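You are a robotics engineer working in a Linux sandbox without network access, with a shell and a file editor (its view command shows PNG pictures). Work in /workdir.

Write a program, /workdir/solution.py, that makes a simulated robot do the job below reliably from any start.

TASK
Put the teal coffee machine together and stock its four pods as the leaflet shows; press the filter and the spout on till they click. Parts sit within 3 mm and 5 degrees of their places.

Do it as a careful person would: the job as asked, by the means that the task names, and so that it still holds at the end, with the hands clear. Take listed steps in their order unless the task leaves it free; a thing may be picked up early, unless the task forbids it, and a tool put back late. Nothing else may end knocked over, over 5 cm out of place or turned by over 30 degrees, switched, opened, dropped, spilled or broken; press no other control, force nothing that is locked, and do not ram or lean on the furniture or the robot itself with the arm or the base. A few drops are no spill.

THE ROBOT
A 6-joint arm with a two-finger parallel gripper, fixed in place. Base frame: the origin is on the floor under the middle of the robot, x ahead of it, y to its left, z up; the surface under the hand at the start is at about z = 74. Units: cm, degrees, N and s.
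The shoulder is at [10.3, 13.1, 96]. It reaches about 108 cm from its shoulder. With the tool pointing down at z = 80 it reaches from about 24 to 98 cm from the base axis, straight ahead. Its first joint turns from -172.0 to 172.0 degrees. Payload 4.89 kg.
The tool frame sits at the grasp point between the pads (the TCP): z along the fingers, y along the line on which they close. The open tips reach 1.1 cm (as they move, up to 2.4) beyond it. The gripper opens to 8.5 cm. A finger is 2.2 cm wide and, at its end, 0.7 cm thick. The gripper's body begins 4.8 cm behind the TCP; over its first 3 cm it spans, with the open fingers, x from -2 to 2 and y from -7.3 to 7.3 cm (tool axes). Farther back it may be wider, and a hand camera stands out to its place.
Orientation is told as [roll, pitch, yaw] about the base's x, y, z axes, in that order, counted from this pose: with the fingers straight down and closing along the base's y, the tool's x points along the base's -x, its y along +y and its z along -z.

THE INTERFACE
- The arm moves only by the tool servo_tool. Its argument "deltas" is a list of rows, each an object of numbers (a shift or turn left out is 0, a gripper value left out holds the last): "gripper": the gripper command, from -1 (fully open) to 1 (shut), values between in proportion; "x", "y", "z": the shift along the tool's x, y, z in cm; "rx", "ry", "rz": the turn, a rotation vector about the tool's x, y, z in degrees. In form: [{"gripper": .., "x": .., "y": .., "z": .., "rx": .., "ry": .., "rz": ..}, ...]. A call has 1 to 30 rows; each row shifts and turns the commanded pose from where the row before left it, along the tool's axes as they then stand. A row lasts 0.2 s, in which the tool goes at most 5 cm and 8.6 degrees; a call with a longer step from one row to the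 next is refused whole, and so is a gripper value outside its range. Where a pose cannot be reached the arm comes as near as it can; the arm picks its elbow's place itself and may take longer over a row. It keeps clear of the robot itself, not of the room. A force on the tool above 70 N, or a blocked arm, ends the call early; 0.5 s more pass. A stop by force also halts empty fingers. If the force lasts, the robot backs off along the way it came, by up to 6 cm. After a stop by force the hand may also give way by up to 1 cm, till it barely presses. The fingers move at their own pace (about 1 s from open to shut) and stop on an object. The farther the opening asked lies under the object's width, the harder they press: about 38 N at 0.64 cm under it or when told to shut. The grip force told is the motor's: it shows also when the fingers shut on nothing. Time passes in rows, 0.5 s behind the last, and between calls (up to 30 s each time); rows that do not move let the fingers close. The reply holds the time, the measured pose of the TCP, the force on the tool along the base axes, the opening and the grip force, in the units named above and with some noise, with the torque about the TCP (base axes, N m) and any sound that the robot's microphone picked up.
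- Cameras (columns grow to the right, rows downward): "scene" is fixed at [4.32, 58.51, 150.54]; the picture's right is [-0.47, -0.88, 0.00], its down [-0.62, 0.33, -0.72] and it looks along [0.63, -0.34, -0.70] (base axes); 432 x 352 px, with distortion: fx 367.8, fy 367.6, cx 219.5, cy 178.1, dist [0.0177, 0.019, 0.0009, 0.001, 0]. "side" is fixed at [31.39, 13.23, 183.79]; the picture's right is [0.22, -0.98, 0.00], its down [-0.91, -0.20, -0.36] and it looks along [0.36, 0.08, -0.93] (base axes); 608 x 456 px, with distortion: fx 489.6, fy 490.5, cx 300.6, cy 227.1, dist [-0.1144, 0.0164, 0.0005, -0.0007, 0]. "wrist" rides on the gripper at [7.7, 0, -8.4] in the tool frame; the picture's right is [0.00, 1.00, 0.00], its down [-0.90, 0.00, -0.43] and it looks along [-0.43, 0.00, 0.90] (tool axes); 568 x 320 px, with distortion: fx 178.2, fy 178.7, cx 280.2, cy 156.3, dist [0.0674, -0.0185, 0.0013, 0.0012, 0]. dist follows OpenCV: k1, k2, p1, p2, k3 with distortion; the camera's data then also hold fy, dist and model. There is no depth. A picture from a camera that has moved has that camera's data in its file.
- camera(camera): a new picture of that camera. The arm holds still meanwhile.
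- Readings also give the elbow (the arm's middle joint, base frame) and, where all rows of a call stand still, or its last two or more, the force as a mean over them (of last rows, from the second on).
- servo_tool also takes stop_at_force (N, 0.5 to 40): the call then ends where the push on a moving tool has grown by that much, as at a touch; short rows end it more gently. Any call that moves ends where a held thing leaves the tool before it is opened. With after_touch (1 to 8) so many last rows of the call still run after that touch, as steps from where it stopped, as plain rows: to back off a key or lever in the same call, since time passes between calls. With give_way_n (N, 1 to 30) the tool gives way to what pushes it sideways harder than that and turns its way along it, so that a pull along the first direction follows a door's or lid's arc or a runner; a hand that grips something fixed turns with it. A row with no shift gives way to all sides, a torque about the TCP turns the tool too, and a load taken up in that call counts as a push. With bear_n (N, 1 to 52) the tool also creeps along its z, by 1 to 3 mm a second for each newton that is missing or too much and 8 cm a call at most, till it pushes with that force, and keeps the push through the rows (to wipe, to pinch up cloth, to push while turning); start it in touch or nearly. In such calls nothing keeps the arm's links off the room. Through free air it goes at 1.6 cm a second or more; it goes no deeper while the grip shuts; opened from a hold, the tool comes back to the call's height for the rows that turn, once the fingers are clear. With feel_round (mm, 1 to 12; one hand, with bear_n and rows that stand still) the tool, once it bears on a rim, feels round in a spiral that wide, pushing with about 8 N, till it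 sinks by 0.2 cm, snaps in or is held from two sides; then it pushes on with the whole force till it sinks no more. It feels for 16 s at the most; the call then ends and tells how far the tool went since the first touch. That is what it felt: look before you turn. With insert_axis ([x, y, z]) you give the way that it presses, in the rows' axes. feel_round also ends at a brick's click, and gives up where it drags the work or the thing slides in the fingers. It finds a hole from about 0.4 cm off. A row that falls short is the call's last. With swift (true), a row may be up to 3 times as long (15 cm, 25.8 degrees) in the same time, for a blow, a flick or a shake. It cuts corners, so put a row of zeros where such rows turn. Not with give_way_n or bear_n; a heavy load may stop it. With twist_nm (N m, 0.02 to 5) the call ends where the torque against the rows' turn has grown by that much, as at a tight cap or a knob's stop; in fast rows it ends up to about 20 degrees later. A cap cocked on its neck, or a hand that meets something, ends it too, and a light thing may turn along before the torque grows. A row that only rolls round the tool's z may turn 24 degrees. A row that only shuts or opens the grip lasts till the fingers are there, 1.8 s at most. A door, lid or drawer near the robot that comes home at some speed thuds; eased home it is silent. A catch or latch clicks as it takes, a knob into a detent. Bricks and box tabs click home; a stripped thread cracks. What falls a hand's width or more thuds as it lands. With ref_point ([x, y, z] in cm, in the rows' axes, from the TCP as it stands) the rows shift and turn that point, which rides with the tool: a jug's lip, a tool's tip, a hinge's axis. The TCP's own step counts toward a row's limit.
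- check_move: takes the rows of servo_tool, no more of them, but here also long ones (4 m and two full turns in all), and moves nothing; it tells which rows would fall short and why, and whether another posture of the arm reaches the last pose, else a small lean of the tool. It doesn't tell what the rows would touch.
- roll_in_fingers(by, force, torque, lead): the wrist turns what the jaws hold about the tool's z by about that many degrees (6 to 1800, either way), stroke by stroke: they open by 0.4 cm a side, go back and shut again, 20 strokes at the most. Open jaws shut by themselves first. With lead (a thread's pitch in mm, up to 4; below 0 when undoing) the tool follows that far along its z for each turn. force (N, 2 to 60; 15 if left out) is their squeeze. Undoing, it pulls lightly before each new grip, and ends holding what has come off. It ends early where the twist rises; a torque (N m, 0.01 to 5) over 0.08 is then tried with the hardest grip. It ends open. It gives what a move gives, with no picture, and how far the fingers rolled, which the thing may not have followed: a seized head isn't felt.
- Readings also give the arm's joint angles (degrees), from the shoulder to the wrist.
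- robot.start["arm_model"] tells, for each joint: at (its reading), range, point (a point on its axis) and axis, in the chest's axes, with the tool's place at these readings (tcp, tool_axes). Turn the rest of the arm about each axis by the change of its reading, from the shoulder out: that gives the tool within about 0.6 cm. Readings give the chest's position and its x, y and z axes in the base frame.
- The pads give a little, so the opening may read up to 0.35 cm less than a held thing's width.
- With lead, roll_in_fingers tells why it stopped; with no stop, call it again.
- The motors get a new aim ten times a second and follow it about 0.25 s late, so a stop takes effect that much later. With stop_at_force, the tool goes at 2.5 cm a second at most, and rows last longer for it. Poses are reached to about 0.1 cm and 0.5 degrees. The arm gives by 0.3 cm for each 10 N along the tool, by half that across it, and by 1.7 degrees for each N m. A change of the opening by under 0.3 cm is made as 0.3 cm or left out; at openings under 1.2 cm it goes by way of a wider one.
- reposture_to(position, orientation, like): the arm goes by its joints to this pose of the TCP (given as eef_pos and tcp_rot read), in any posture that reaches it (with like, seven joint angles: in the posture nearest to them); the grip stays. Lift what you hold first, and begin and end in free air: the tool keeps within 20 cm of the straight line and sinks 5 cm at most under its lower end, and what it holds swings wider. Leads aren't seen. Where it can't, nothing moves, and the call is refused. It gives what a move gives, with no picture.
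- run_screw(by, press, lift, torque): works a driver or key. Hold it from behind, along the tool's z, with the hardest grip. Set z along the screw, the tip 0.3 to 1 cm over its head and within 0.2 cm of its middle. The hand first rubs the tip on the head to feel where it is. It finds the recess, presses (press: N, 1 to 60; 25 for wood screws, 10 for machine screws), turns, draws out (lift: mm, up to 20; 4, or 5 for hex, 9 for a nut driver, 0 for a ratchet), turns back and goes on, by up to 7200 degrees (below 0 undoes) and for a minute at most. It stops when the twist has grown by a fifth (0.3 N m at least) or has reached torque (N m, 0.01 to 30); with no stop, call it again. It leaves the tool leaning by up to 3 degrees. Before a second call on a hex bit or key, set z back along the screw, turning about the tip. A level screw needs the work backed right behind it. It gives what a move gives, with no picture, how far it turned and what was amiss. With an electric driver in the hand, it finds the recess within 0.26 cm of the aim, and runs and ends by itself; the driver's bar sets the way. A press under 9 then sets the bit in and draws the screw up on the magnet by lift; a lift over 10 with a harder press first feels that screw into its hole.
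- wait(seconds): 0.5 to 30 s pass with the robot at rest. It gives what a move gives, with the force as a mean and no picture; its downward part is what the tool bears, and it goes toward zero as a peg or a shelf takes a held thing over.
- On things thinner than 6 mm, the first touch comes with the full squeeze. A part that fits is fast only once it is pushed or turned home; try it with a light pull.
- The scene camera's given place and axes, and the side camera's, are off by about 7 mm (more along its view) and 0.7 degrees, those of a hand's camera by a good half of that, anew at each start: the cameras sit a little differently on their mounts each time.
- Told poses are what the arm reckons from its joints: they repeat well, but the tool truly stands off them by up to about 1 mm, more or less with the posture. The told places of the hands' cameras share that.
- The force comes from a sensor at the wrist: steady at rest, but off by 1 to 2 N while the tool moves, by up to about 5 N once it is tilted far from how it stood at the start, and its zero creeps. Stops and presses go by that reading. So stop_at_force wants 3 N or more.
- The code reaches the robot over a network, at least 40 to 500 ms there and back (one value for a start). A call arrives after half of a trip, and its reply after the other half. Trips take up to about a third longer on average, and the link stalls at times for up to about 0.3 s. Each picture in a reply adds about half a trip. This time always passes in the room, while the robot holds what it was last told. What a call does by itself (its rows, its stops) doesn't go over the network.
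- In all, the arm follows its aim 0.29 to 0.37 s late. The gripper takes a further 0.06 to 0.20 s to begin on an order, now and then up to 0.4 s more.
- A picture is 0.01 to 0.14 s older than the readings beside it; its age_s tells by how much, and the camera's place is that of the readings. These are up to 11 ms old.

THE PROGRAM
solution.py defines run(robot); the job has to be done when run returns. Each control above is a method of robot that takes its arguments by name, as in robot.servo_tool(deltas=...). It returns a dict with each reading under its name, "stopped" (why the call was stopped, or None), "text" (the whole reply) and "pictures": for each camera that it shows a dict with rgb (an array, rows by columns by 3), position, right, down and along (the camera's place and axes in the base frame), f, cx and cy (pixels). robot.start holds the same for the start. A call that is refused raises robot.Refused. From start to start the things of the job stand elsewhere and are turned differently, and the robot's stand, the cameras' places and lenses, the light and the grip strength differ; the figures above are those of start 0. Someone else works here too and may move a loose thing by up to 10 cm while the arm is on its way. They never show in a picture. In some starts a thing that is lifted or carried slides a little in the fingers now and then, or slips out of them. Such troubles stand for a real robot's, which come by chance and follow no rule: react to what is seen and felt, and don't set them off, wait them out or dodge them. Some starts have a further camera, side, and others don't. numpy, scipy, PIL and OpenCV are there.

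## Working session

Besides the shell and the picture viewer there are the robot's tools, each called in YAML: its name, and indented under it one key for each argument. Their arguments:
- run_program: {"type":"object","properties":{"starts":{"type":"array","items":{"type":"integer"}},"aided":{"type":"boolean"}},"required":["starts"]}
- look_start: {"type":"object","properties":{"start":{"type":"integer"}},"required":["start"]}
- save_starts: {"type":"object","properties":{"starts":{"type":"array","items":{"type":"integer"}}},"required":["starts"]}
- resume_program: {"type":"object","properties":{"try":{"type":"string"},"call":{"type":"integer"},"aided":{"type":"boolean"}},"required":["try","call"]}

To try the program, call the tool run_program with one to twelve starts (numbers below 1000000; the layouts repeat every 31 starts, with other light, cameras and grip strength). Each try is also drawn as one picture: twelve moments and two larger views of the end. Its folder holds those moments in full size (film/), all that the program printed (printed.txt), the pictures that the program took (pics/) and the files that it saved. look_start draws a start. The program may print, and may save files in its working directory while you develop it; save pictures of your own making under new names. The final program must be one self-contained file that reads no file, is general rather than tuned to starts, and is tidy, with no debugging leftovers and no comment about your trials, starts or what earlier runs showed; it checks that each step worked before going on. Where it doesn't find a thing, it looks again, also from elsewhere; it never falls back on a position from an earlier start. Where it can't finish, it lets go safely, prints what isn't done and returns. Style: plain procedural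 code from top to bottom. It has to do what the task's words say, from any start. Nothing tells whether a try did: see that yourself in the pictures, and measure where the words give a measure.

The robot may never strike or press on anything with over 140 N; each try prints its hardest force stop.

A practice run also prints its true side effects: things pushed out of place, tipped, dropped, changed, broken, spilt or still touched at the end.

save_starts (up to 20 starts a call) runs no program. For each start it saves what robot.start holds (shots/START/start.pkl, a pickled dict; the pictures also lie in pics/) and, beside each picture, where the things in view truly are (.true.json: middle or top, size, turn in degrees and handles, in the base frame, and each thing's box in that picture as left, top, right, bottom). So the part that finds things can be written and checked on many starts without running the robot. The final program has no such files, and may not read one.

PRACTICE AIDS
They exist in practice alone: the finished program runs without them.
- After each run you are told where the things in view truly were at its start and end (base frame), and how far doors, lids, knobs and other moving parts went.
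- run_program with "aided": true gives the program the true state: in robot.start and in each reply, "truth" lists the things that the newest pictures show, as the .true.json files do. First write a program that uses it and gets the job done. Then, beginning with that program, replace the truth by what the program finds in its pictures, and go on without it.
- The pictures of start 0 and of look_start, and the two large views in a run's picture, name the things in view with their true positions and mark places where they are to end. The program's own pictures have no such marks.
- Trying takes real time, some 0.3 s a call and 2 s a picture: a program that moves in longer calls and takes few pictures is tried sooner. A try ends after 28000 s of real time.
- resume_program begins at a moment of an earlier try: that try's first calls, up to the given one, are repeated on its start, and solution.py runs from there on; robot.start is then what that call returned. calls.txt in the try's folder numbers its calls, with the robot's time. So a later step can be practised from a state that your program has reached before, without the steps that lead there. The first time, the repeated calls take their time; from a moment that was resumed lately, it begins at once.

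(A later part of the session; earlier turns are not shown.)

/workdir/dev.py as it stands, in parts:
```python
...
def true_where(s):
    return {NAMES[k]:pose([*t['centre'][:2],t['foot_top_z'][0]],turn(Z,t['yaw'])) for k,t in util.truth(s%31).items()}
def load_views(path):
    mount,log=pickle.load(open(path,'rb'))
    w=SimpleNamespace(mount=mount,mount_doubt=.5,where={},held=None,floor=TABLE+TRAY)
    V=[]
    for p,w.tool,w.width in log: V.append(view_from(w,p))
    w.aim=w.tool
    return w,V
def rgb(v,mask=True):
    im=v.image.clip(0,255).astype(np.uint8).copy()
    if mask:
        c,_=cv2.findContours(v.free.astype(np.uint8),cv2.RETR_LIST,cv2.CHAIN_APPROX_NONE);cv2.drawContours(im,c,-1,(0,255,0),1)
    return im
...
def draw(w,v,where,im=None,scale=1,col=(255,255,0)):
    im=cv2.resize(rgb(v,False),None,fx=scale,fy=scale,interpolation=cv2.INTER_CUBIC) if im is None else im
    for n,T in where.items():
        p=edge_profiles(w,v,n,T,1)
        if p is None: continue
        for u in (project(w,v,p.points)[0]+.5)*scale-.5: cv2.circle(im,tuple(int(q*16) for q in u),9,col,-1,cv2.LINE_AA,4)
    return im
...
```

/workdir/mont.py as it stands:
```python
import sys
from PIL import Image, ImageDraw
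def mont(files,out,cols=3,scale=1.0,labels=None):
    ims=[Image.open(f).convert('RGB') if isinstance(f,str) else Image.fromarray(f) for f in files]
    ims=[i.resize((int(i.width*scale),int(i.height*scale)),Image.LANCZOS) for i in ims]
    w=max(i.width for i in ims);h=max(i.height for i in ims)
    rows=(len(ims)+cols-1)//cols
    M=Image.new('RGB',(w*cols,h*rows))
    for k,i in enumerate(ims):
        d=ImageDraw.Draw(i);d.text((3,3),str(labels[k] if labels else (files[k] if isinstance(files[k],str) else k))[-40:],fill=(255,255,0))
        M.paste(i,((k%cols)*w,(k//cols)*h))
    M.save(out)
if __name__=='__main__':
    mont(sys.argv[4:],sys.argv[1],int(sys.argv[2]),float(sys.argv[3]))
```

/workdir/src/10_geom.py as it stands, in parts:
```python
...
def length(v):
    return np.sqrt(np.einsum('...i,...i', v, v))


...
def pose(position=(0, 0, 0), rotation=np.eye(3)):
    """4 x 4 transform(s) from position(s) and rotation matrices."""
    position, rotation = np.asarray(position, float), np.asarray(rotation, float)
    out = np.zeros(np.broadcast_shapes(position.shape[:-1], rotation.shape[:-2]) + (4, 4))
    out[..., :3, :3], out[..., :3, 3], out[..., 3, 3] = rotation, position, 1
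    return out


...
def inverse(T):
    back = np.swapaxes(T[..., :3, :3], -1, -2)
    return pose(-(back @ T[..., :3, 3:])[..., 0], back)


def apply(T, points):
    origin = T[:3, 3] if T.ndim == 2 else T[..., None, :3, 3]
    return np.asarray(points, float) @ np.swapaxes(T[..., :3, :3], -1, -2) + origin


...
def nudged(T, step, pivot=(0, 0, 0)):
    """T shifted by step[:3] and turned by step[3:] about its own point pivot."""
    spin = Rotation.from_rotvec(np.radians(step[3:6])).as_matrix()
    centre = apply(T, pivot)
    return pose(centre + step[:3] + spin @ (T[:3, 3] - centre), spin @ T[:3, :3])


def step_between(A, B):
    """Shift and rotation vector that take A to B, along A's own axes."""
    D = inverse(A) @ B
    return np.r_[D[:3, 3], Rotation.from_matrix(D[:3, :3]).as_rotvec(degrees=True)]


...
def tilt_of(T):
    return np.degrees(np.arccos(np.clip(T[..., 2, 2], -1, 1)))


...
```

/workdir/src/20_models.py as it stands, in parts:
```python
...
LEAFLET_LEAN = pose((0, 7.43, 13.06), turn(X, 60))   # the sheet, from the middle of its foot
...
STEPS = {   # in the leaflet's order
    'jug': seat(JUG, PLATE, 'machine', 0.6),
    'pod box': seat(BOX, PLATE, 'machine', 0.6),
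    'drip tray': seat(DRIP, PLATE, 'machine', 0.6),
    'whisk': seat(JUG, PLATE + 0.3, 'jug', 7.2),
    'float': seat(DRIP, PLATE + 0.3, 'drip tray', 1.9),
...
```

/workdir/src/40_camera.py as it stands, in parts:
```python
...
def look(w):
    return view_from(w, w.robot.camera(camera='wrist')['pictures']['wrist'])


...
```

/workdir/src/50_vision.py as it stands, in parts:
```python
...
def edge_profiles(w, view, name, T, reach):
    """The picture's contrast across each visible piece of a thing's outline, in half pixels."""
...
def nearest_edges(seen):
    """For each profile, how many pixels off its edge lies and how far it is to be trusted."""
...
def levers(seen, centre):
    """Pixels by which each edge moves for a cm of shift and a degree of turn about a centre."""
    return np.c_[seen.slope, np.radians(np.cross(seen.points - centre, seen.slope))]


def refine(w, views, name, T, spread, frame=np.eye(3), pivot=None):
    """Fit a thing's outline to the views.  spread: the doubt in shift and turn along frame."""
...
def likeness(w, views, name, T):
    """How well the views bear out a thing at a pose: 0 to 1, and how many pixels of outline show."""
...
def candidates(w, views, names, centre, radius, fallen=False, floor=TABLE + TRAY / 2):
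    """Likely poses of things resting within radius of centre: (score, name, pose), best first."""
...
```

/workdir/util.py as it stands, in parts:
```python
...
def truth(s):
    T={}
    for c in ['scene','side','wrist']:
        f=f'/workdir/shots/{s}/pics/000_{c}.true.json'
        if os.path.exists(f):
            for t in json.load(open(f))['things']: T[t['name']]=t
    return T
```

```bash
cd /workdir && cat src/50_vision.py dev.py t_look.py e1.py build.py
```

```text
# ---------------------------------------------------------------- seeing the things

COLOURS = {   # ranges of hue (degrees, from -30), saturation and value
    'black': (-30, 330, 0, 1, 0, 0.33), 'grey': (-30, 330, 0, 0.27, 0.14, 0.8),
    'white': (-30, 330, 0, 0.42, 0.42, 1), 'red': (-30, 14, 0.45, 1, 0.2, 1),
    'orange': (14, 40, 0.5, 1, 0.15, 1), 'gold': (31, 60, 0.42, 1, 0.25, 1),
    'green': (80, 155, 0.3, 1, 0.12, 1), 'teal': (155, 203, 0.2, 1, 0.05, 0.7),
    'clear': (110, 235, 0.04, 0.65, 0.2, 1), 'blue': (200, 240, 0.35, 1, 0.15, 1),
    'purple': (250, 320, 0.25, 1, 0.12, 1), 'table': (10, 70, 0.06, 0.9, 0.36, 1)}


def has_colour(rgb, colour):
    hue, saturation, value = cv2.split(cv2.cvtColor(rgb.clip(0, 255) / 255, cv2.COLOR_RGB2HSV))
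    channels = ((hue + 30) % 360 - 30, saturation, value)
    limits = COLOURS[colour]
    return np.all([(c >= low) & (c <= high)
                   for c, low, high in zip(channels, limits[::2], limits[1::2])], 0)


def unhidden(w, view, name, T, points):
    """Pixels of a thing's points, and which of them the view shows."""
    pixels, shown = project(w, view, points)
    shown[shown] = ~hidden(eye_of(w, view), points[shown], {**w.where, name: T})
    return pixels, shown


def edge_profiles(w, view, name, T, reach):
    """The picture's contrast across each visible piece of a thing's outline, in half pixels."""
    edges, camera = MODELS[name].edges, view.tool @ w.mount
    sight = apply(inverse(T), camera[:3, 3]) - edges.at
    chosen = np.nonzero((sight * edges.first).sum(1) * (sight * edges.second).sum(1) < 0)[0]
    points = apply(T, edges.at[chosen])
    pixels, shown = unhidden(w, view, name, T, points)
    chosen, points, pixels = chosen[shown], points[shown], pixels[shown]
    if len(chosen) < 4:
        return None
    tangent = project(w, view, points + 0.1 * edges.along[chosen] @ T[:3, :3].T)[0] - pixels
    weight = np.minimum(10 * length(tangent) * edges.length[chosen], 4)
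    tangent = unit(tangent)
    normal = tangent[:, ::-1] * [1, -1]
    local = apply(inverse(camera), points)
    slope = np.c_[normal, -(normal * local[:, :2]).sum(1) / local[:, 2]] * view.lens[0, 0] / local[:, 2:]
    across = np.arange(-reach - 0.5, reach + 0.6, 0.5)[:, None] * normal[:, None] + pixels[:, None]
    strips = [cv2.remap(view.image, (across + k * tangent[:, None]).astype(np.float32), None,
                        cv2.INTER_CUBIC, borderMode=cv2.BORDER_REPLICATE) for k in (-1, 0, 1)]
    strip = sum(strips) / 3
    contrast = length(strip[:, 2:] - strip[:, :-2])
    lengthwise = length(strips[2] - strips[0])[:, 1:-1] / 2
    crest = contrast / (maximum_filter1d(contrast, 7, axis=1) + 1e-6)
    return SimpleNamespace(points=points, slope=slope @ camera[:3, :3].T, weight=weight, contrast=contrast,
                           ridge=crest ** 3 * ((contrast - lengthwise - 1) / (contrast + 4)).clip(0))


def outline_in(w, views, name, T, reach):
    """The edge profiles of all views together, or None where none shows the thing."""
    parts = [vars(p) for p in (edge_profiles(w, view, name, T, reach) for view in views) if p]
    return parts and SimpleNamespace(**{k: np.concatenate([p[k] for p in parts]) for k in parts[0]})


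def nearest_edges(seen):
    """For each profile, how many pixels off its edge lies and how far it is to be trusted."""
    offsets = (np.arange(seen.ridge.shape[1]) - seen.ridge.shape[1] // 2) / 2
    peak = (seen.ridge * np.exp(-offsets ** 2 / 8))[:, 1:-1].argmax(1) + 1
    rows = np.arange(len(peak))
    a, b, c = [seen.contrast[rows, peak + k] for k in (-1, 0, 1)]
    offset = offsets[peak] + 0.25 * np.clip((c - a) / np.maximum(2 * b - a - c, 1e-3), -2, 2)
    return offset, seen.weight * seen.ridge[rows, peak] / (1 + (offset / 0.8) ** 2)


def levers(seen, centre):
    """Pixels by which each edge moves for a cm of shift and a degree of turn about a centre."""
    return np.c_[seen.slope, np.radians(np.cross(seen.points - centre, seen.slope))]


def refine(w, views, name, T, spread, frame=np.eye(3), pivot=None):
    """Fit a thing's outline to the views.  spread: the doubt in shift and turn along frame."""
    pivot = MODELS[name].centre if pivot is None else pivot
    scale = np.kron(np.eye(2), frame) * np.asarray(spread, float)
    seen = outline_in(w, views, name, T, 1)
    if not seen:
        return T
    reach = int(np.clip(2.5 * length(levers(seen, apply(T, pivot)) @ scale).max(), 3, 30))
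    seen = outline_in(w, views, name, T, reach)
    effect = (2 * levers(seen, apply(T, pivot)) @ scale).astype(np.float32)
    random, best = np.random.default_rng(0), np.zeros(6)
    for width in (1.2, 0.5, 0.2):
        ridge = gaussian_filter1d(seen.ridge, 0.5 + 0.15 * reach * width, axis=1)
        trials = best + width * random.normal(size=(500, 6)) * (np.arange(500) > 0)[:, None]
        columns = (effect @ trials.T + 2 * reach + 0.5).astype(int).clip(0, 4 * reach)
        votes = seen.weight @ np.take_along_axis(ridge, columns, 1) / seen.weight.sum()
        best = trials[(votes - 0.003 * (trials ** 2).sum(1)).argmax()]
    for _ in range(3):
        fitted = nudged(T, scale @ best, pivot)
        seen = outline_in(w, views, name, fitted, 3)
        if not seen:
            return T
        offset, trust = nearest_edges(seen)
        effect = levers(seen, apply(fitted, pivot)) @ scale
        weighted = 0.25 * effect.T * trust
        best = best + np.linalg.solve(weighted @ effect + np.eye(6), weighted @ offset - best)
    return nudged(T, scale @ best, pivot)


def likeness(w, views, name, T):
    """How well the views bear out a thing at a pose: 0 to 1, and how many pixels of outline show."""
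    seen = outline_in(w, views, name, T, 3)
    if not seen:
        return 0.0, 0.0
    edges = np.average(seen.ridge[:, 5:8].max(1), weights=seen.weight)
    skin, right = MODELS[name].skin, [np.ones(1)]
    points, normals = apply(T, skin.at), skin.normal @ T[:3, :3].T
    for view in views:
        pixels, shown = unhidden(w, view, name, T, points)
        shown &= (unit(eye_of(w, view) - points) * normals).sum(1) > 0.4
        for colour in set(skin.colour[shown]) & set(COLOURS):
            right.append(has_colour(sample(view.image, pixels[None, shown & (skin.colour == colour)]), colour)[0])
    return edges * min(1.0, 0.2 + np.concatenate(right).mean()), seen.weight.sum()


@lru_cache(None)
def resting_poses(name):
    """The ways a thing can rest on a level surface at z = 0, the most upright first."""
    thing = MODELS[name]
    if name == 'leaflet':
        return [LEAFLET_LEAN]
    hull = ConvexHull(thing.corners)
    found = []
    for plane in sorted(np.unique(hull.equations.round(4), axis=0).tolist(), key=lambda p: p[2]):
        down = unit(plane[:3])
        T = pose(-plane[3] * Z, swing(down, -Z))
        corners = apply(T, thing.corners)
        feet = corners[corners[:, 2] < 0.06, :2] - apply(T, thing.balance)[:2]
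        steady = ConvexHull(feet, qhull_options='QJ').equations[:, 2].max() < -0.05
        alike = [(spins(thing.turns)[:, :3, :3] @ -other[2, :3] @ down).max() > 0.97 for other in found]
        if steady and not any(alike):
            found.append(T)
    return found


@lru_cache(None)
def top_view(name, index):
    """Edge points with their heading, and coloured points, of a resting thing from above."""
    thing, T = MODELS[name], resting_poses(name)[index]
    edges, skin, up = thing.edges, thing.skin, T[2, :3]
    first, second = edges.first @ up, edges.second @ up
    rim = (np.maximum(first, second) > 0.15) & (np.minimum(first, second) <= 0.15)
    rim &= (np.abs(edges.along @ up) < 0.9) & ~hidden(500 * Z, apply(T, edges.at), {name: T})
    total = np.cumsum(edges.length * rim)
    count = int(min(10 + 12 * thing.radius, 200))
    chosen = np.searchsorted(total, (np.arange(count) + 0.5) * total[-1] / count)
    along = edges.along[chosen] @ T[:3, :3].T
    top = (skin.normal @ up > 0.4) & np.isin(skin.colour, list(COLOURS))
    top = np.nonzero(top & ~hidden(500 * Z, apply(T, skin.at), {name: T}))[0]
    top = top[::len(top) // 24 + 1]
    return (apply(T, edges.at[chosen]), np.degrees(np.arctan2(along[:, 1], along[:, 0])),
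            apply(T, skin.at[top]), skin.colour[top])


def flat_pictures(w, views, centre, half, cell, height):
    """The views laid on a level square round centre, each with the trust due to its cells."""
    steps = np.arange(-half, half + 1) * cell
    grid = np.stack(np.broadcast_arrays(centre[0] + steps, centre[1] + steps[:, None], height), -1)
    images, trusts = [], []
    for view in views:
        pixels, shown = project(w, view, grid)
        sight = eye_of(w, view) - grid
        images.append(sample(view.image, pixels))
        trusts.append(shown * sight[..., 2].clip(0) ** 4 / length(sight) ** 6)
    trusts = np.array(trusts, np.float32)
    return images, trusts / (trusts.sum(0) + 1e-9)


def edge_field(image):
    """Edge strength and direction as complex numbers whose angle is twice the edge's heading."""
    gx, gy = cv2.Sobel(image, -1, 1, 0, scale=1 / 8), cv2.Sobel(image, -1, 0, 1, scale=1 / 8)
    field = (gy * gy - gx * gx).sum(-1) - 2j * (gx * gy).sum(-1)
    return field / (np.abs(field) + 8 * np.sqrt(np.abs(field)) + 16)


def candidates(w, views, names, centre, radius, fallen=False, floor=TABLE + TRAY / 2):
    """Likely poses of things resting within radius of centre: (score, name, pose), best first."""
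    size = max(MODELS[name].radius for name in names)
    cell = max(0.3, size / 30)
    inner, border = int(radius / cell), int(1.5 * size / cell) + 2

    @lru_cache(None)
    def level(k):
        images, trusts = flat_pictures(w, views, centre, inner + border, cell, floor + 2 * cell * k)
        return images, trusts, sum(edge_field(image) * t for image, t in zip(images, trusts))

    @lru_cache(None)
    def layer(k, cue):
        images, trusts, field = level(k)
        if cue in COLOURS:
            return sum(has_colour(image, cue) * t for image, t in zip(images, trusts))
        facing = (field * np.exp(-2j * np.radians(15 * cue))).real.astype(np.float32)
        return cv2.GaussianBlur(facing, (0, 0), 0.6)

    def mean_over(points, cues):
        total = np.zeros((2 * inner + 1, 2 * inner + 1), np.float32)
        for (x, y, k), cue in zip(np.rint(points / [cell, cell, 2 * cell]).astype(int).tolist(), cues):
            total += layer(k, cue)[border + y:border + y + len(total), border + x:border + x + len(total)]
        return total / len(points)

    found = []
    for name in names:
        thing = MODELS[name]
        for index, rest in enumerate(resting_poses(name)[:None if fallen else 1]):
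            points, headings, spots, colours = top_view(name, index)
            period = 360 / thing.turns if abs(rest[2, 2]) > 0.999 else 360
            yaws = np.arange(0, period, 15 if period == 15 else min(130 * cell / thing.radius, 15))
            scores = []
            for yaw, spin in zip(yaws, turn(Z, yaws)):
                score = mean_over(points @ spin.T, (np.rint((headings + yaw) / 15).astype(int) % 12).tolist())
                if len(spots):
                    score *= 0.2 + 0.8 * mean_over(spots @ spin.T, colours)
                scores.append(score)
            score, best_yaw = np.max(scores, 0), yaws[np.argmax(scores, 0)]
            for _ in range(3):
                y, x = np.unravel_index(score.argmax(), score.shape)
                at = [centre[0] + (x - inner) * cell, centre[1] + (y - inner) * cell, floor]
                found.append((score[y, x], name, pose(at, turn(Z, best_yaw[y, x])) @ rest))
                cv2.circle(score, (int(x), int(y)), 6, -1, -1)
    return sorted(found, key=lambda item: -item[0])
import pickle,sys,time,glob,json,os
sys.path.insert(0,'/workdir')
from build import source
exec(compile(source(),'prog','exec'))
from mont import mont
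import util
NAMES={'teal coffee machine':'machine','drip tray':'drip tray','red float':'float','cup grid':'cup grid','grey pod box':'pod box','grey box lid':'box lid','frother jug':'jug','frother whisk':'whisk','round frother lid':'round lid','clear water tank':'tank','black tank lid':'tank lid','brew unit':'brew unit','teal machine hood':'hood','gold coffee pod':'gold pod','purple coffee pod':'purple pod','green coffee pod':'green pod'}
def true_where(s):
    return {NAMES[k]:pose([*t['centre'][:2],t['foot_top_z'][0]],turn(Z,t['yaw'])) for k,t in util.truth(s%31).items()}
def load_views(path):
    mount,log=pickle.load(open(path,'rb'))
    w=SimpleNamespace(mount=mount,mount_doubt=.5,where={},held=None,floor=TABLE+TRAY)
    V=[]
    for p,w.tool,w.width in log: V.append(view_from(w,p))
    w.aim=w.tool
    return w,V
def rgb(v,mask=True):
    im=v.image.clip(0,255).astype(np.uint8).copy()
    if mask:
        c,_=cv2.findContours(v.free.astype(np.uint8),cv2.RETR_LIST,cv2.CHAIN_APPROX_NONE);cv2.drawContours(im,c,-1,(0,255,0),1)
    return im
def shot_view(s,c):
    p=util.load_pic(f'/workdir/shots/{s}/pics/000_{c}')
    T=pose(p['position'],Rotation.from_matrix(np.array([p['right'],p['down'],p['along']]).T).as_matrix())
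    w=SimpleNamespace(mount=np.eye(4),tool=T,width=8.5,mount_doubt=.5,where={},held=None,floor=TABLE+TRAY)
    if c=='wrist':
        w.mount=pose([7.68,0,-8.46],np.array([[0,1,0],[-.9028,0,-.4301],[-.4301,0,.9028]]).T);w.tool=T@inverse(w.mount)
        return w,view_from(w,p)
    w.mount=pose([0,0,100]);w.tool=T@inverse(w.mount)
    return w,view_from(w,p)
SHOTS=sorted(int(os.path.basename(d)) for d in glob.glob('/workdir/shots/*'))
def draw(w,v,where,im=None,scale=1,col=(255,255,0)):
    im=cv2.resize(rgb(v,False),None,fx=scale,fy=scale,interpolation=cv2.INTER_CUBIC) if im is None else im
    for n,T in where.items():
        p=edge_profiles(w,v,n,T,1)
        if p is None: continue
        for u in (project(w,v,p.points)[0]+.5)*scale-.5: cv2.circle(im,tuple(int(q*16) for q in u),9,col,-1,cv2.LINE_AA,4)
    return im
def yaw_of(T): return np.degrees(np.arctan2(T[1,0],T[0,0]))
import pickle,time,os,sys
_vf=view_from;LOG=[]
def view_from(w,p):
    LOG.append((p,w.tool,w.width));return _vf(w,p)
def run(robot):
    s=int(os.getcwd().split('start')[-1])%31
    L,M=pickle.load(open('/workdir/given.pkl','rb'))[s]
    w = SimpleNamespace(robot=robot, aim=None, where={}, held=None, floor=TABLE + 27, mount_doubt=0.5)
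    note_reply(w, robot.start)
    p = robot.start['pictures']['wrist']
    w.mount = inverse(w.tool) @ pose(p['position'], Rotation.from_matrix(np.array([p['right'], p['down'], p['along']]).T).as_matrix())
    view_from(w,p)
    for b in (-38,0,38):
        T=pose(turn(Z,b)@[52,0,TABLE+36],turn(Z,b)@turn(Y,-20)@DOWNWARD)
        assert travel(w,T);look(w)
    w.where={'leaflet':L,'machine':M};w.floor=TABLE+15
    F=pose(M[:3,3],(L@inverse(LEAFLET_LEAN))[:3,:3])
    for x,y in ((-40,-8),(-40,10),(-26,10),(-26,-8)):
        assert look_at(w,apply(F,[x,y,0]),29,85)
    V=[]
    for wr,el in ((-110,60),(0,85),(110,60),(0,40)):
        V.append(look_at(w,apply(M,[0,0,4]),26,el,unlike=V,wrist=wr));assert V[-1]
    for x,y in ((26,-8),(26,10),(40,10),(40,-8)):
        assert look_at(w,apply(F,[x,y,0]),29,85)
    pickle.dump((w.mount,LOG),open('look.pkl','wb'))
exec(open('/workdir/dev.py').read())
ims=[]
for s in range(12):
    w,V=load_views(f'runs/009_start{s}/look.pkl');t=time.time();out=[];W={}
    for n in ('leaflet','machine'):
        c=candidates(w,V[:4],[n],[55,0],70);r=[]
        for sc,_,T in c:
            T=refine(w,V[:4],n,T,[1,1,.3,.3,.3,2]);r.append((round(float(sc),2),*np.round(likeness(w,V[:4],n,T),2).tolist()));W.setdefault(n,T)
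        out.append(r)
    print(s,out,step_between(true_where(s)['machine'],W['machine']).round(1),round(time.time()-t,1))
    if s in (0,3,6,7): ims+=[draw(w,v,W) for v in V[1:4]]
mont(ims,'v/a.png',3)
import glob,sys
def source(): return ''.join(open(f).read() for f in sorted(glob.glob('/workdir/src/*.py')))
if __name__=='__main__':
    s=source()
    for extra in sys.argv[1:]: s+='\n\n'+open(extra).read()
    open('/workdir/solution.py','w').write(s);print(len(s.splitlines()),'lines')
```

View /workdir/start0/pics/000_side.png

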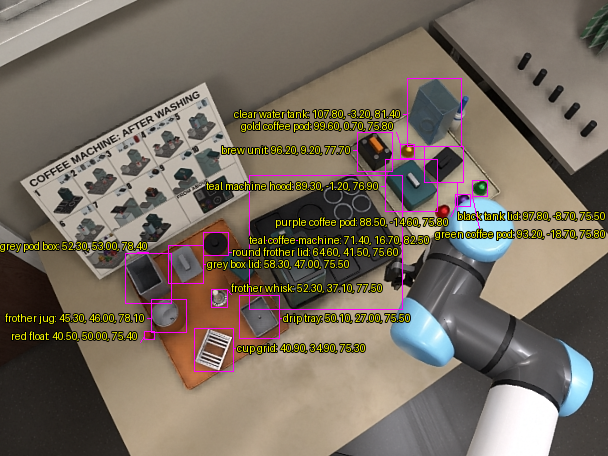

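```bash
cd /workdir && cat mont.py util.py && ls runs runs/009_start0 v && cat > e2.py <<'E'
exec(open('/workdir/dev.py').read())
s=int(sys.argv[1])
w,V=load_views(f'runs/009_start{s}/look.pkl')
mont([rgb(v) for v in V[4:16]],'v/a.png',3)
E
python3 e2.py 0
```

```text
import sys
from PIL import Image, ImageDraw
def mont(files,out,cols=3,scale=1.0,labels=None):
    ims=[Image.open(f).convert('RGB') if isinstance(f,str) else Image.fromarray(f) for f in files]
    ims=[i.resize((int(i.width*scale),int(i.height*scale)),Image.LANCZOS) for i in ims]
    w=max(i.width for i in ims);h=max(i.height for i in ims)
    rows=(len(ims)+cols-1)//cols
    M=Image.new('RGB',(w*cols,h*rows))
    for k,i in enumerate(ims):
        d=ImageDraw.Draw(i);d.text((3,3),str(labels[k] if labels else (files[k] if isinstance(files[k],str) else k))[-40:],fill=(255,255,0))
        M.paste(i,((k%cols)*w,(k//cols)*h))
    M.save(out)
if __name__=='__main__':
    mont(sys.argv[4:],sys.argv[1],int(sys.argv[2]),float(sys.argv[3]))
import json,pickle,glob,os
import numpy as np, cv2
from PIL import Image
def load_pic(path):
    path=path.replace('.png','').replace('.json','')
    d=json.load(open(path+'.json'))
    for k in ('position','right','down','along','dist'): d[k]=np.array(d[k],float)
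    d['rgb']=np.array(Image.open(path+'.png').convert('RGB'))
    return d
def Kof(p): return np.array([[p['f'],0,p['cx']],[0,p.get('fy',p['f']),p['cy']],[0,0,1.]])
def Rof(p): return np.array([p['right'],p['down'],p['along']],float)
def project(p,X):
    X=np.asarray(X,float); c=(X-p['position'])@Rof(p).T
    x=c[...,0]/c[...,2];y=c[...,1]/c[...,2];r2=x*x+y*y
    k1,k2,p1,p2,k3=p['dist']
    s=1+r2*(k1+r2*(k2+r2*k3))
    xd=x*s+2*p1*x*y+p2*(r2+2*x*x);yd=y*s+p1*(r2+2*y*y)+2*p2*x*y
    return np.stack([p['f']*xd+p['cx'],p.get('fy',p['f'])*yd+p['cy']],-1)
def ray(p,uv):
    uv=np.asarray(uv,float).reshape(-1,1,2)
    n=cv2.undistortPointsIter(uv,Kof(p),p['dist'],None,None,(3,50,1e-9)).reshape(-1,2)
    d=np.c_[n,np.ones(len(n))]@Rof(p)
    return d/np.linalg.norm(d,axis=1,keepdims=True)
def onz(p,uv,z):
    d=ray(p,uv);t=(z-p['position'][2])/d[:,2]
    return p['position']+d*t[:,None]
def tri(obs):
    A=np.zeros((3,3));b=np.zeros(3)
    for p,uv in obs:
        d=ray(p,uv)[0];M=np.eye(3)-np.outer(d,d);A+=M;b+=M@p['position']
    return np.linalg.solve(A,b)
def truth(s):
    T={}
    for c in ['scene','side','wrist']:
        f=f'/workdir/shots/{s}/pics/000_{c}.true.json'
        if os.path.exists(f):
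            for t in json.load(open(f))['things']: T[t['name']]=t
    return T
runs:
003_start0
005_start3
005_start30
006_start0
007_start0
007_start6
008_start0
008_start6
009_start0
009_start1
009_start10
009_start11
009_start2
009_start3
009_start4
009_start5
009_start6
009_start7
009_start8
009_start9

runs/009_start0:
calls.txt
film
film.png
look.pkl
pics
printed.txt
solution.py

v:
a.png
b.png
c.png
```

View /workdir/v/a.png

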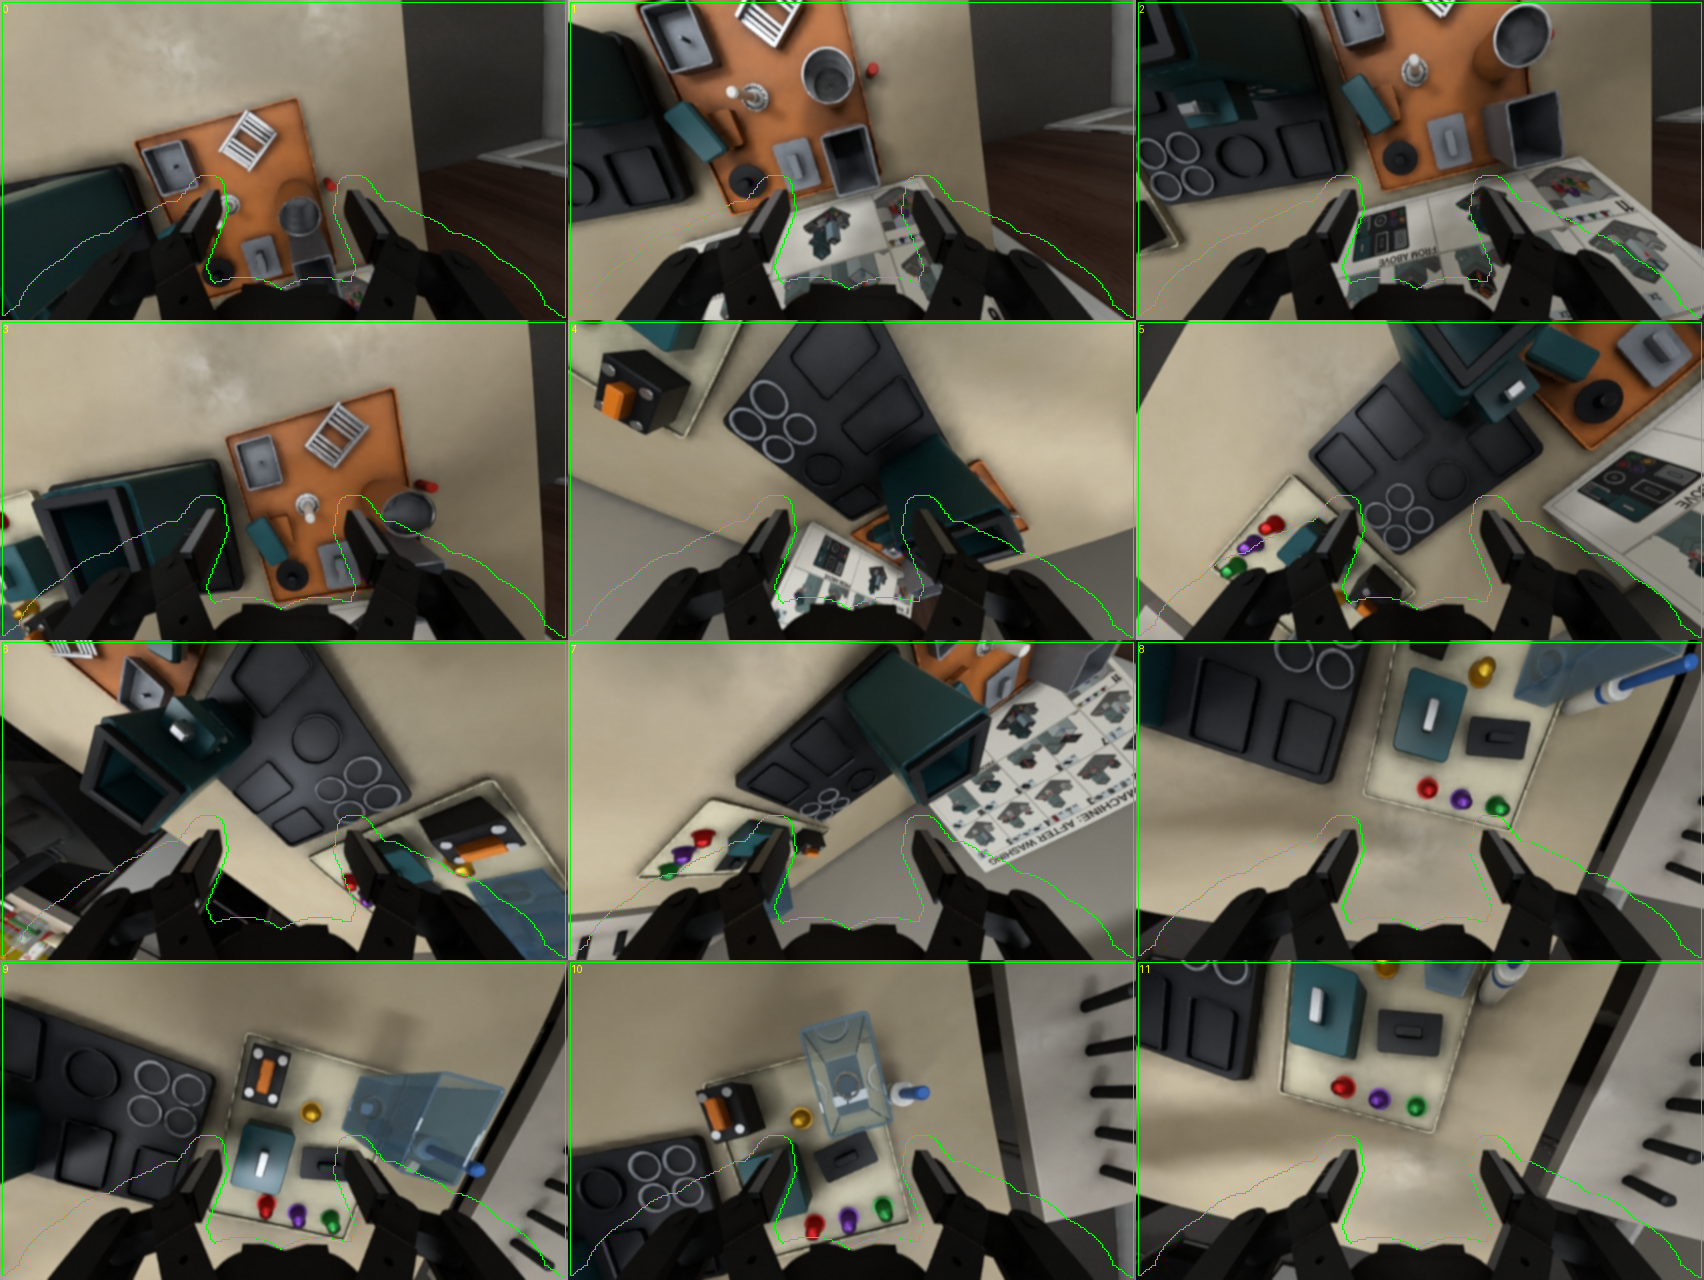

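```bash
cd /workdir && cat > src/55_find.py <<'E'


def calibrate(w, views):
    """Fit the camera's seat on the hand, so that all views agree on where the machine is."""
    scale = np.array([2, 2, 0.1, 0.1, 0.1, 3, 0.5, 0.5, 0.5, 0.6, 0.6, 0.6])
    total = np.zeros(12)
    for first in (True, False, False, False, False):
        T = w.where['machine']
        normal, pull = np.eye(12), -total
        for view in views:
            own = refine(w, [view], 'machine', T, [0.7, 0.7, 0.5, 1, 1, 1.5]) if first else T
            seen = edge_profiles(w, view, 'machine', own, 3)
            if seen:
                offset, trust = nearest_edges(seen)
                offset += (seen.slope * (seen.points - apply(T @ inverse(own), seen.points))).sum(1)
                camera = view.tool @ w.mount
                by_mount = levers(seen, camera[:3, 3]) @ np.kron(np.eye(2), camera[:3, :3])
                effect = np.c_[levers(seen, T[:3, 3]), -by_mount] * scale
                normal = normal + 0.25 * effect.T * trust @ effect
                pull = pull + 0.25 * effect.T * trust @ offset
        step = np.linalg.solve(normal, pull)
        total = total + step
        w.where['machine'] = nudged(T, (scale * step)[:6])
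        w.mount = w.mount @ nudged(np.eye(4), (scale * step)[6:])
E
cat > e3.py <<'E'
exec(open('/workdir/dev.py').read())
out={}
for s in range(12):
    w,V=load_views(f'runs/009_start{s}/look.pkl');t=time.time()
    for n in ('machine','leaflet'):
        T=candidates(w,V[:4],[n],[55,0],70)[0][2]
        w.where[n]=refine(w,V[:4],n,T,[1,1,.3,.3,.3,2])
    T=candidates(w,V[8:12],['machine'],w.where['machine'][:2,3],12)[0][2]
    w.where['machine']=T
    m0=w.mount
    calibrate(w,V[8:12])
    tw=true_where(s)['machine']
    print(s,step_between(m0,w.mount).round(2),(w.where['machine'][:3,3]-tw[:3,3]).round(2),step_between(tw,w.where['machine'])[3:].round(2),[round(float(likeness(w,[v],'machine',w.where['machine'])[0]),2) for v in V[8:12]],round(time.time()-t,1))
    out[s]=(w.mount,w.where)
pickle.dump(out,open('cal12.pkl','wb'))
E
python3 e3.py
```

```text
0 [-0.24 -0.35 -0.54 -0.11  0.19 -0.74] [-0.04  0.01 -0.05] [-0.14 -0.09  0.7 ] [0.74, 0.67, 0.65, 0.56] 1.5
1 [-0.08  0.04  0.21 -0.31  0.57 -0.13] [0.04 0.07 0.1 ] [0.   0.03 0.63] [0.78, 0.75, 0.68, 0.8] 1.3
2 [-0.03 -0.21 -0.23  0.13 -0.06 -0.01] [ 0.03 -0.1   0.06] [-0.08 -0.1   0.31] [0.73, 0.78, 0.6, 0.72] 1.3
3 [ 0.06 -0.03 -0.52 -0.18  0.29  0.06] [3.49 3.62 0.06] [0.04 0.04 2.45] [0.74, 0.82, 0.68, 0.69] 1.3
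4 [ 0.27  0.06  0.99  0.1  -0.1   0.43] [-0.05 -0.06 -0.02] [-0.    0.05 -0.71] [0.69, 0.82, 0.72, 0.75] 1.3
5 [ 0.12  0.15 -0.45 -0.13  0.41 -0.5 ] [-0.13 -0.02 -0.04] [ 0.03 -0.03 -0.03] [0.7, 0.76, 0.63, 0.77] 1.3
6 [-0.29 -0.11  0.23 -0.08  0.06 -0.3 ] [-0.01 -0.05 -0.02] [-0.04  0.09  0.52] [0.78, 0.77, 0.58, 0.75] 1.2
7 [ 0.07 -0.38 -0.37  0.03  0.22 -0.68] [-0.05 -0.01 -0.01] [-0.15  0.13  0.98] [0.65, 0.7, 0.56, 0.71] 1.3
8 [ 0.22  0.27 -0.51  0.24 -0.18 -0.39] [-0.02 -0.03 -0.03] [ 0.04  0.12 -0.01] [0.77, 0.67, 0.5, 0.69] 1.3
9 [ 0.11 -0.2  -0.06 -0.15 -0.19 -0.14] [ 0.01 -0.03  0.09] [-0.01 -0.04 -0.43] [0.69, 0.75, 0.64, 0.73] 1.3
10 [ 0.18 -0.34  0.5  -0.25  0.49 -0.1 ] [ 0.07 -0.01  0.  ] [-0.05 -0.09 -0.52] [0.67, 0.74, 0.69, 0.68] 1.3
11 [-0.32  0.21  0.21  0.04  0.29 -0.31] [-0.03 -0.06  0.04] [0.09 0.1  0.52] [0.7, 0.76, 0.67, 0.76] 1.3
```

```bash
cd /workdir && sed -i 's/scale = np.array(\[2, 2, 0.1, 0.1, 0.1, 3, 0.5, 0.5, 0.5, 0.6, 0.6, 0.6\])/scale = np.array([2, 2, 0.1, 0.1, 0.1, 3, 0.4, 0.4, 0.8, 0.5, 0.5, 0.5])/' src/55_find.py && python3 -c "
import util
print([ (round(t['yaw'],1)) for t in util.truth(7).values()])" && cat > e4.py <<'E'
exec(open('/workdir/dev.py').read())
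cal=pickle.load(open('cal12.pkl','rb'))
for s in map(int,sys.argv[1:]):
    w,V=load_views(f'runs/009_start{s}/look.pkl');t=time.time()
    w.mount,w.where=cal[s];tw=true_where(s)
    F=pose(tw['machine'][:3,3],(w.where['leaflet']@inverse(LEAFLET_LEAN))[:3,:3])
    res={}
    for x,views in ((-34,V[4:8]),(34,V[12:16])):
        c=candidates(w,views,list(STEPS),apply(F,[x,1,0]),26)
        t1=time.time()
        for sc,n,T in c:
            if sc<0.12: continue
            T=refine(w,views,n,T,[.3,.3,.3,1,1,4]);l=likeness(w,views,n,T)
            d=length(T[:2,3]-tw[n][:2,3]) if n in tw else -1
            res.setdefault(n,[]).append((float(l[0]),float(sc),float(d),T))
    print('start',s,round(time.time()-t,1),round(time.time()-t1,1))
    for n in STEPS:
        r=sorted(res.get(n,[]),key=lambda a:-a[0])[:3]
        print(f'  {n:10s}',' | '.join(f'L{a:.2f} t{b:.2f} d{c:.2f} z{T[2,3]:.2f}' for a,b,c,T in r))
E
python3 e4.py 0 7
```

```text
[-89.0, -88.0, 20.0, -88.0, -88.0, -88.0, -88.0, 145.0, -88.0, -88.0, -88.0, -88.0, -88.0, -88.0, -88.0, -88.0]
start 0 4.1 1.3
  jug        L0.50 t0.63 d0.17 z74.30 | L0.31 t0.45 d34.41 z73.95 | L0.23 t0.34 d8.66 z74.45
  pod box    L0.45 t0.39 d0.21 z74.09 | L0.36 t0.38 d14.57 z74.20 | L0.28 t0.36 d9.14 z73.95
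  drip tray  L0.60 t0.60 d0.28 z74.06 | L0.57 t0.43 d12.11 z73.69 | L0.44 t0.52 d21.77 z73.74
  whisk      L0.51 t0.37 d0.04 z74.48 | L0.22 t0.34 d63.32 z74.39 | L0.21 t0.34 d59.56 z74.34
  float      L0.36 t0.13 d21.83 z74.17 | L0.28 t0.60 d75.31 z73.93 | L0.25 t0.21 d0.17 z74.10
  round lid  L0.57 t0.54 d0.22 z74.37 | L0.34 t0.22 d25.44 z74.72 | L0.34 t0.26 d38.88 z74.29
  box lid    L0.61 t0.55 d0.15 z74.56 | L0.49 t0.44 d21.59 z74.70 | L0.47 t0.41 d68.85 z74.41
  cup grid   L0.62 t0.48 d0.18 z74.08 | L0.46 t0.30 d1.39 z74.15 | L0.44 t0.40 d1.35 z74.14
  tank       L0.46 t0.37 d0.13 z74.17 | L0.14 t0.20 d76.17 z74.15 | L0.13 t0.21 d24.71 z74.12
  filter     L0.35 t0.33 d-1.00 z74.10 | L0.22 t0.16 d-1.00 z74.42 | L0.20 t0.14 d-1.00 z74.14
  tank lid   L0.63 t0.57 d0.01 z74.29 | L0.60 t0.23 d43.77 z74.09 | L0.49 t0.39 d18.37 z74.76
  brew unit  L0.69 t0.43 d0.13 z74.26 | L0.25 t0.20 d34.18 z75.01 | L0.24 t0.21 d22.65 z74.83
  hood       L0.61 t0.57 d0.12 z74.33 | L0.31 t0.18 d1.79 z74.26 | L0.29 t0.21 d1.62 z74.30
  spout      L0.60 t0.16 d-1.00 z74.80 | L0.41 t0.51 d-1.00 z75.52 | L0.31 t0.31 d-1.00 z75.51
  red pod    L0.60 t0.58 d-1.00 z74.17 | L0.13 t0.13 d-1.00 z74.42 | L0.11 t0.13 d-1.00 z74.21
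  green pod  L0.63 t0.60 d0.24 z74.42 | L0.12 t0.13 d11.99 z74.17 | L0.11 t0.13 d20.45 z74.21
  purple pod L0.60 t0.54 d0.21 z74.44 | L0.13 t0.13 d6.46 z74.42 | L0.12 t0.13 d5.78 z74.17
  gold pod   L0.55 t0.60 d0.13 z74.21 | L0.13 t0.13 d20.42 z74.42 | L0.12 t0.13 d18.51 z74.17
start 7 4.0 1.3
  jug        L0.58 t0.68 d0.18 z74.46 | L0.24 t0.37 d24.36 z74.12 | L0.21 t0.35 d17.65 z74.16
  pod box    L0.54 t0.49 d0.15 z74.03 | L0.32 t0.48 d9.14 z74.16 | L0.29 t0.35 d82.98 z74.25
  drip tray  L0.51 t0.49 d16.04 z73.75 | L0.49 t0.54 d21.69 z73.54 | L0.47 t0.65 d0.23 z74.18
  whisk      L0.44 t0.34 d0.16 z74.35 | L0.17 t0.30 d62.14 z74.51 | L0.16 t0.18 d74.28 z74.37
  float      L0.44 t0.26 d0.28 z74.17 | L0.34 t0.57 d78.00 z73.89 | L0.00 t0.25 d37.37 z74.20
  round lid  L0.61 t0.58 d0.09 z74.25 | L0.31 t0.30 d18.38 z74.18 | L0.27 t0.25 d48.84 z74.45
  box lid    L0.68 t0.62 d0.04 z74.52 | L0.59 t0.35 d17.68 z74.34 | L0.48 t0.45 d21.78 z74.37
  cup grid   L0.63 t0.53 d0.18 z74.58 | L0.44 t0.39 d1.09 z74.33 | L0.42 t0.41 d1.72 z74.62
  tank       L0.44 t0.54 d0.17 z74.29 | L0.22 t0.28 d1.72 z74.12 | L0.18 t0.41 d71.11 z74.06
  filter     L0.58 t0.21 d-1.00 z74.43 | L0.16 t0.22 d-1.00 z74.03 | L0.16 t0.19 d-1.00 z74.21
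  tank lid   L0.59 t0.55 d0.21 z73.92 | L0.52 t0.30 d35.52 z74.33 | L0.47 t0.42 d21.93 z74.20
  brew unit  L0.65 t0.46 d0.11 z74.39 | L0.26 t0.22 d20.46 z73.84 | L0.23 t0.20 d26.58 z73.95
  hood       L0.61 t0.57 d0.08 z74.45 | L0.36 t0.28 d1.59 z74.53 | L0.29 t0.22 d2.17 z74.55
  spout      L0.43 t0.52 d-1.00 z75.45 | L0.37 t0.33 d-1.00 z74.91 | L0.35 t0.33 d-1.00 z74.85
  red pod    L0.62 t0.50 d-1.00 z74.29 | L0.18 t0.22 d-1.00 z73.93 | L0.12 t0.12 d-1.00 z74.35
  green pod  L0.53 t0.57 d0.08 z74.02 | L0.12 t0.12 d18.18 z74.35
  purple pod L0.59 t0.55 d0.16 z74.35 | L0.11 t0.13 d18.32 z74.02
  gold pod   L0.57 t0.52 d0.08 z74.37 | L0.12 t0.12 d12.07 z74.35 | L0.11 t0.13 d6.12 z74.02
```

```bash
cd /workdir && cat > e5.py <<'E'
exec(open('/workdir/dev.py').read())
cal=pickle.load(open('cal12.pkl','rb'))
E={}
for s in range(12):
    w,V=load_views(f'runs/009_start{s}/look.pkl');t=time.time()
    w.mount,w.where=cal[s];tw=true_where(s)
    w.where.update({n:T for n,T in tw.items() if n!='machine'})
    F=pose(tw['machine'][:3,3],(w.where['leaflet']@inverse(LEAFLET_LEAN))[:3,:3])
    es=[]
    for n,T0 in tw.items():
        if n=='machine': continue
        views=V[4:8] if apply(inverse(F),T0[:3,3])[0]<0 else V[12:16]
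        T=refine(w,views,n,T0,[.3,.3,.3,1,1,4]);l=likeness(w,views,n,T)
        e=np.r_[T[:3,3]-T0[:3,3],tilt_of(T),l[0],T0[2,3]]
        E.setdefault(n,[]).append(e);es.append(e)
    print(s,np.median(es,0).round(2),np.std(es,0).round(2))
    if s==0: mont([draw(w,v,w.where,scale=2)[:480,300:900] for v in V[4:8]+V[12:16]],'v/a.png',3)
for n,e in E.items(): print(f'{n:10s}',np.median(e,0).round(2),np.std(e,0).round(2), np.min(e,0)[4].round(2))
E
python3 e5.py
```

```text
0 [-6.00e-02  1.00e-02 -5.00e-02  3.90e-01  5.90e-01  7.44e+01] [0.13 0.1  0.15 0.45 0.08 0.1 ]
1 [2.00e-02 1.80e-01 8.00e-02 5.00e-01 6.80e-01 7.44e+01] [0.07 0.08 0.11 0.46 0.07 0.1 ]
2 [ 5.00e-02 -1.40e-01  1.10e-01  4.00e-01  6.90e-01  7.44e+01] [0.04 0.06 0.08 0.39 0.05 0.1 ]
3 [-5.00e-02  4.00e-02  3.00e-02  3.00e-01  6.50e-01  7.44e+01] [0.07 0.08 0.08 0.43 0.09 0.14]
4 [ 3.00e-02 -3.00e-02 -2.00e-02  3.50e-01  6.80e-01  7.44e+01] [0.05 0.08 0.1  0.43 0.07 0.  ]
5 [-7.00e-02 -3.00e-02 -3.00e-02  3.60e-01  6.70e-01  7.44e+01] [0.07 0.06 0.11 0.51 0.11 0.  ]
6 [-1.00e-02 -2.00e-02 -4.00e-02  4.30e-01  7.20e-01  7.44e+01] [0.05 0.06 0.1  0.34 0.08 0.  ]
7 [-4.00e-02 -1.00e-02 -1.00e-02  6.10e-01  5.80e-01  7.44e+01] [0.13 0.1  0.16 0.29 0.06 0.17]
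8 [-1.00e-02 -1.00e-02 -3.00e-02  2.30e-01  6.60e-01  7.44e+01] [0.04 0.06 0.07 0.41 0.09 0.1 ]
9 [-0.00e+00  1.00e-02  8.00e-02  3.40e-01  6.60e-01  7.44e+01] [0.03 0.05 0.08 0.5  0.08 0.1 ]
10 [-0.00e+00  2.00e-02  3.00e-02  5.90e-01  6.70e-01  7.44e+01] [0.03 0.06 0.12 0.37 0.06 0.  ]
11 [ 2.00e-02 -7.00e-02  2.00e-02  5.60e-01  6.80e-01  7.44e+01] [0.09 0.08 0.09 0.41 0.07 0.1 ]
drip tray  [ 6.00e-02 -6.00e-02 -9.00e-02  1.27e+00  6.70e-01  7.44e+01] [0.1  0.08 0.12 0.35 0.06 0.  ] 0.49
float      [1.00e-02 1.00e-02 3.00e-02 1.30e-01 6.60e-01 7.42e+01] [0.1  0.1  0.06 0.06 0.12 0.24] 0.42
cup grid   [-3.00e-02 -3.00e-02  1.10e-01  7.30e-01  6.70e-01  7.44e+01] [0.07 0.08 0.09 0.33 0.04 0.  ] 0.59
pod box    [-6.00e-02  6.00e-02 -1.80e-01  1.01e+00  5.80e-01  7.44e+01] [0.12 0.1  0.12 0.38 0.08 0.  ] 0.42
box lid    [ 1.00e-02 -0.00e+00  1.10e-01  6.00e-01  6.80e-01  7.44e+01] [0.04 0.1  0.09 0.26 0.04 0.  ] 0.62
jug        [-3.00e-02  0.00e+00 -4.00e-02  4.40e-01  6.30e-01  7.44e+01] [0.05 0.11 0.09 0.2  0.07 0.  ] 0.5
whisk      [ 2.00e-02 -2.00e-02  1.60e-01  2.70e-01  5.40e-01  7.44e+01] [0.05 0.09 0.07 0.12 0.07 0.  ] 0.34
round lid  [ 1.00e-02  2.00e-02 -1.00e-02  5.00e-01  6.80e-01  7.44e+01] [0.06 0.09 0.09 0.21 0.05 0.  ] 0.57
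tank       [ 8.00e-02  2.00e-02 -3.00e-02  2.80e-01  5.20e-01  7.44e+01] [0.07 0.12 0.14 0.29 0.05 0.  ] 0.44
tank lid   [ 0.00e+00 -1.00e-02 -3.00e-02  5.20e-01  7.40e-01  7.44e+01] [0.06 0.1  0.14 0.39 0.06 0.  ] 0.59
brew unit  [1.00e-02 8.00e-02 4.00e-02 8.70e-01 7.20e-01 7.44e+01] [0.07 0.08 0.08 0.31 0.05 0.  ] 0.66
hood       [-2.00e-02 -1.00e-02  7.00e-02  5.70e-01  6.40e-01  7.44e+01] [0.06 0.06 0.07 0.41 0.05 0.  ] 0.57
gold pod   [ 1.00e-02 -1.00e-02 -0.00e+00  2.00e-01  7.00e-01  7.44e+01] [0.06 0.09 0.09 0.07 0.06 0.11] 0.56
purple pod [-4.00e-02 -3.00e-02  1.00e-02  1.70e-01  7.10e-01  7.44e+01] [0.08 0.11 0.07 0.08 0.07 0.11] 0.59
green pod  [ 4.00e-02 -4.00e-02  0.00e+00  1.60e-01  6.80e-01  7.44e+01] [0.08 0.09 0.11 0.07 0.07 0.11] 0.53
```

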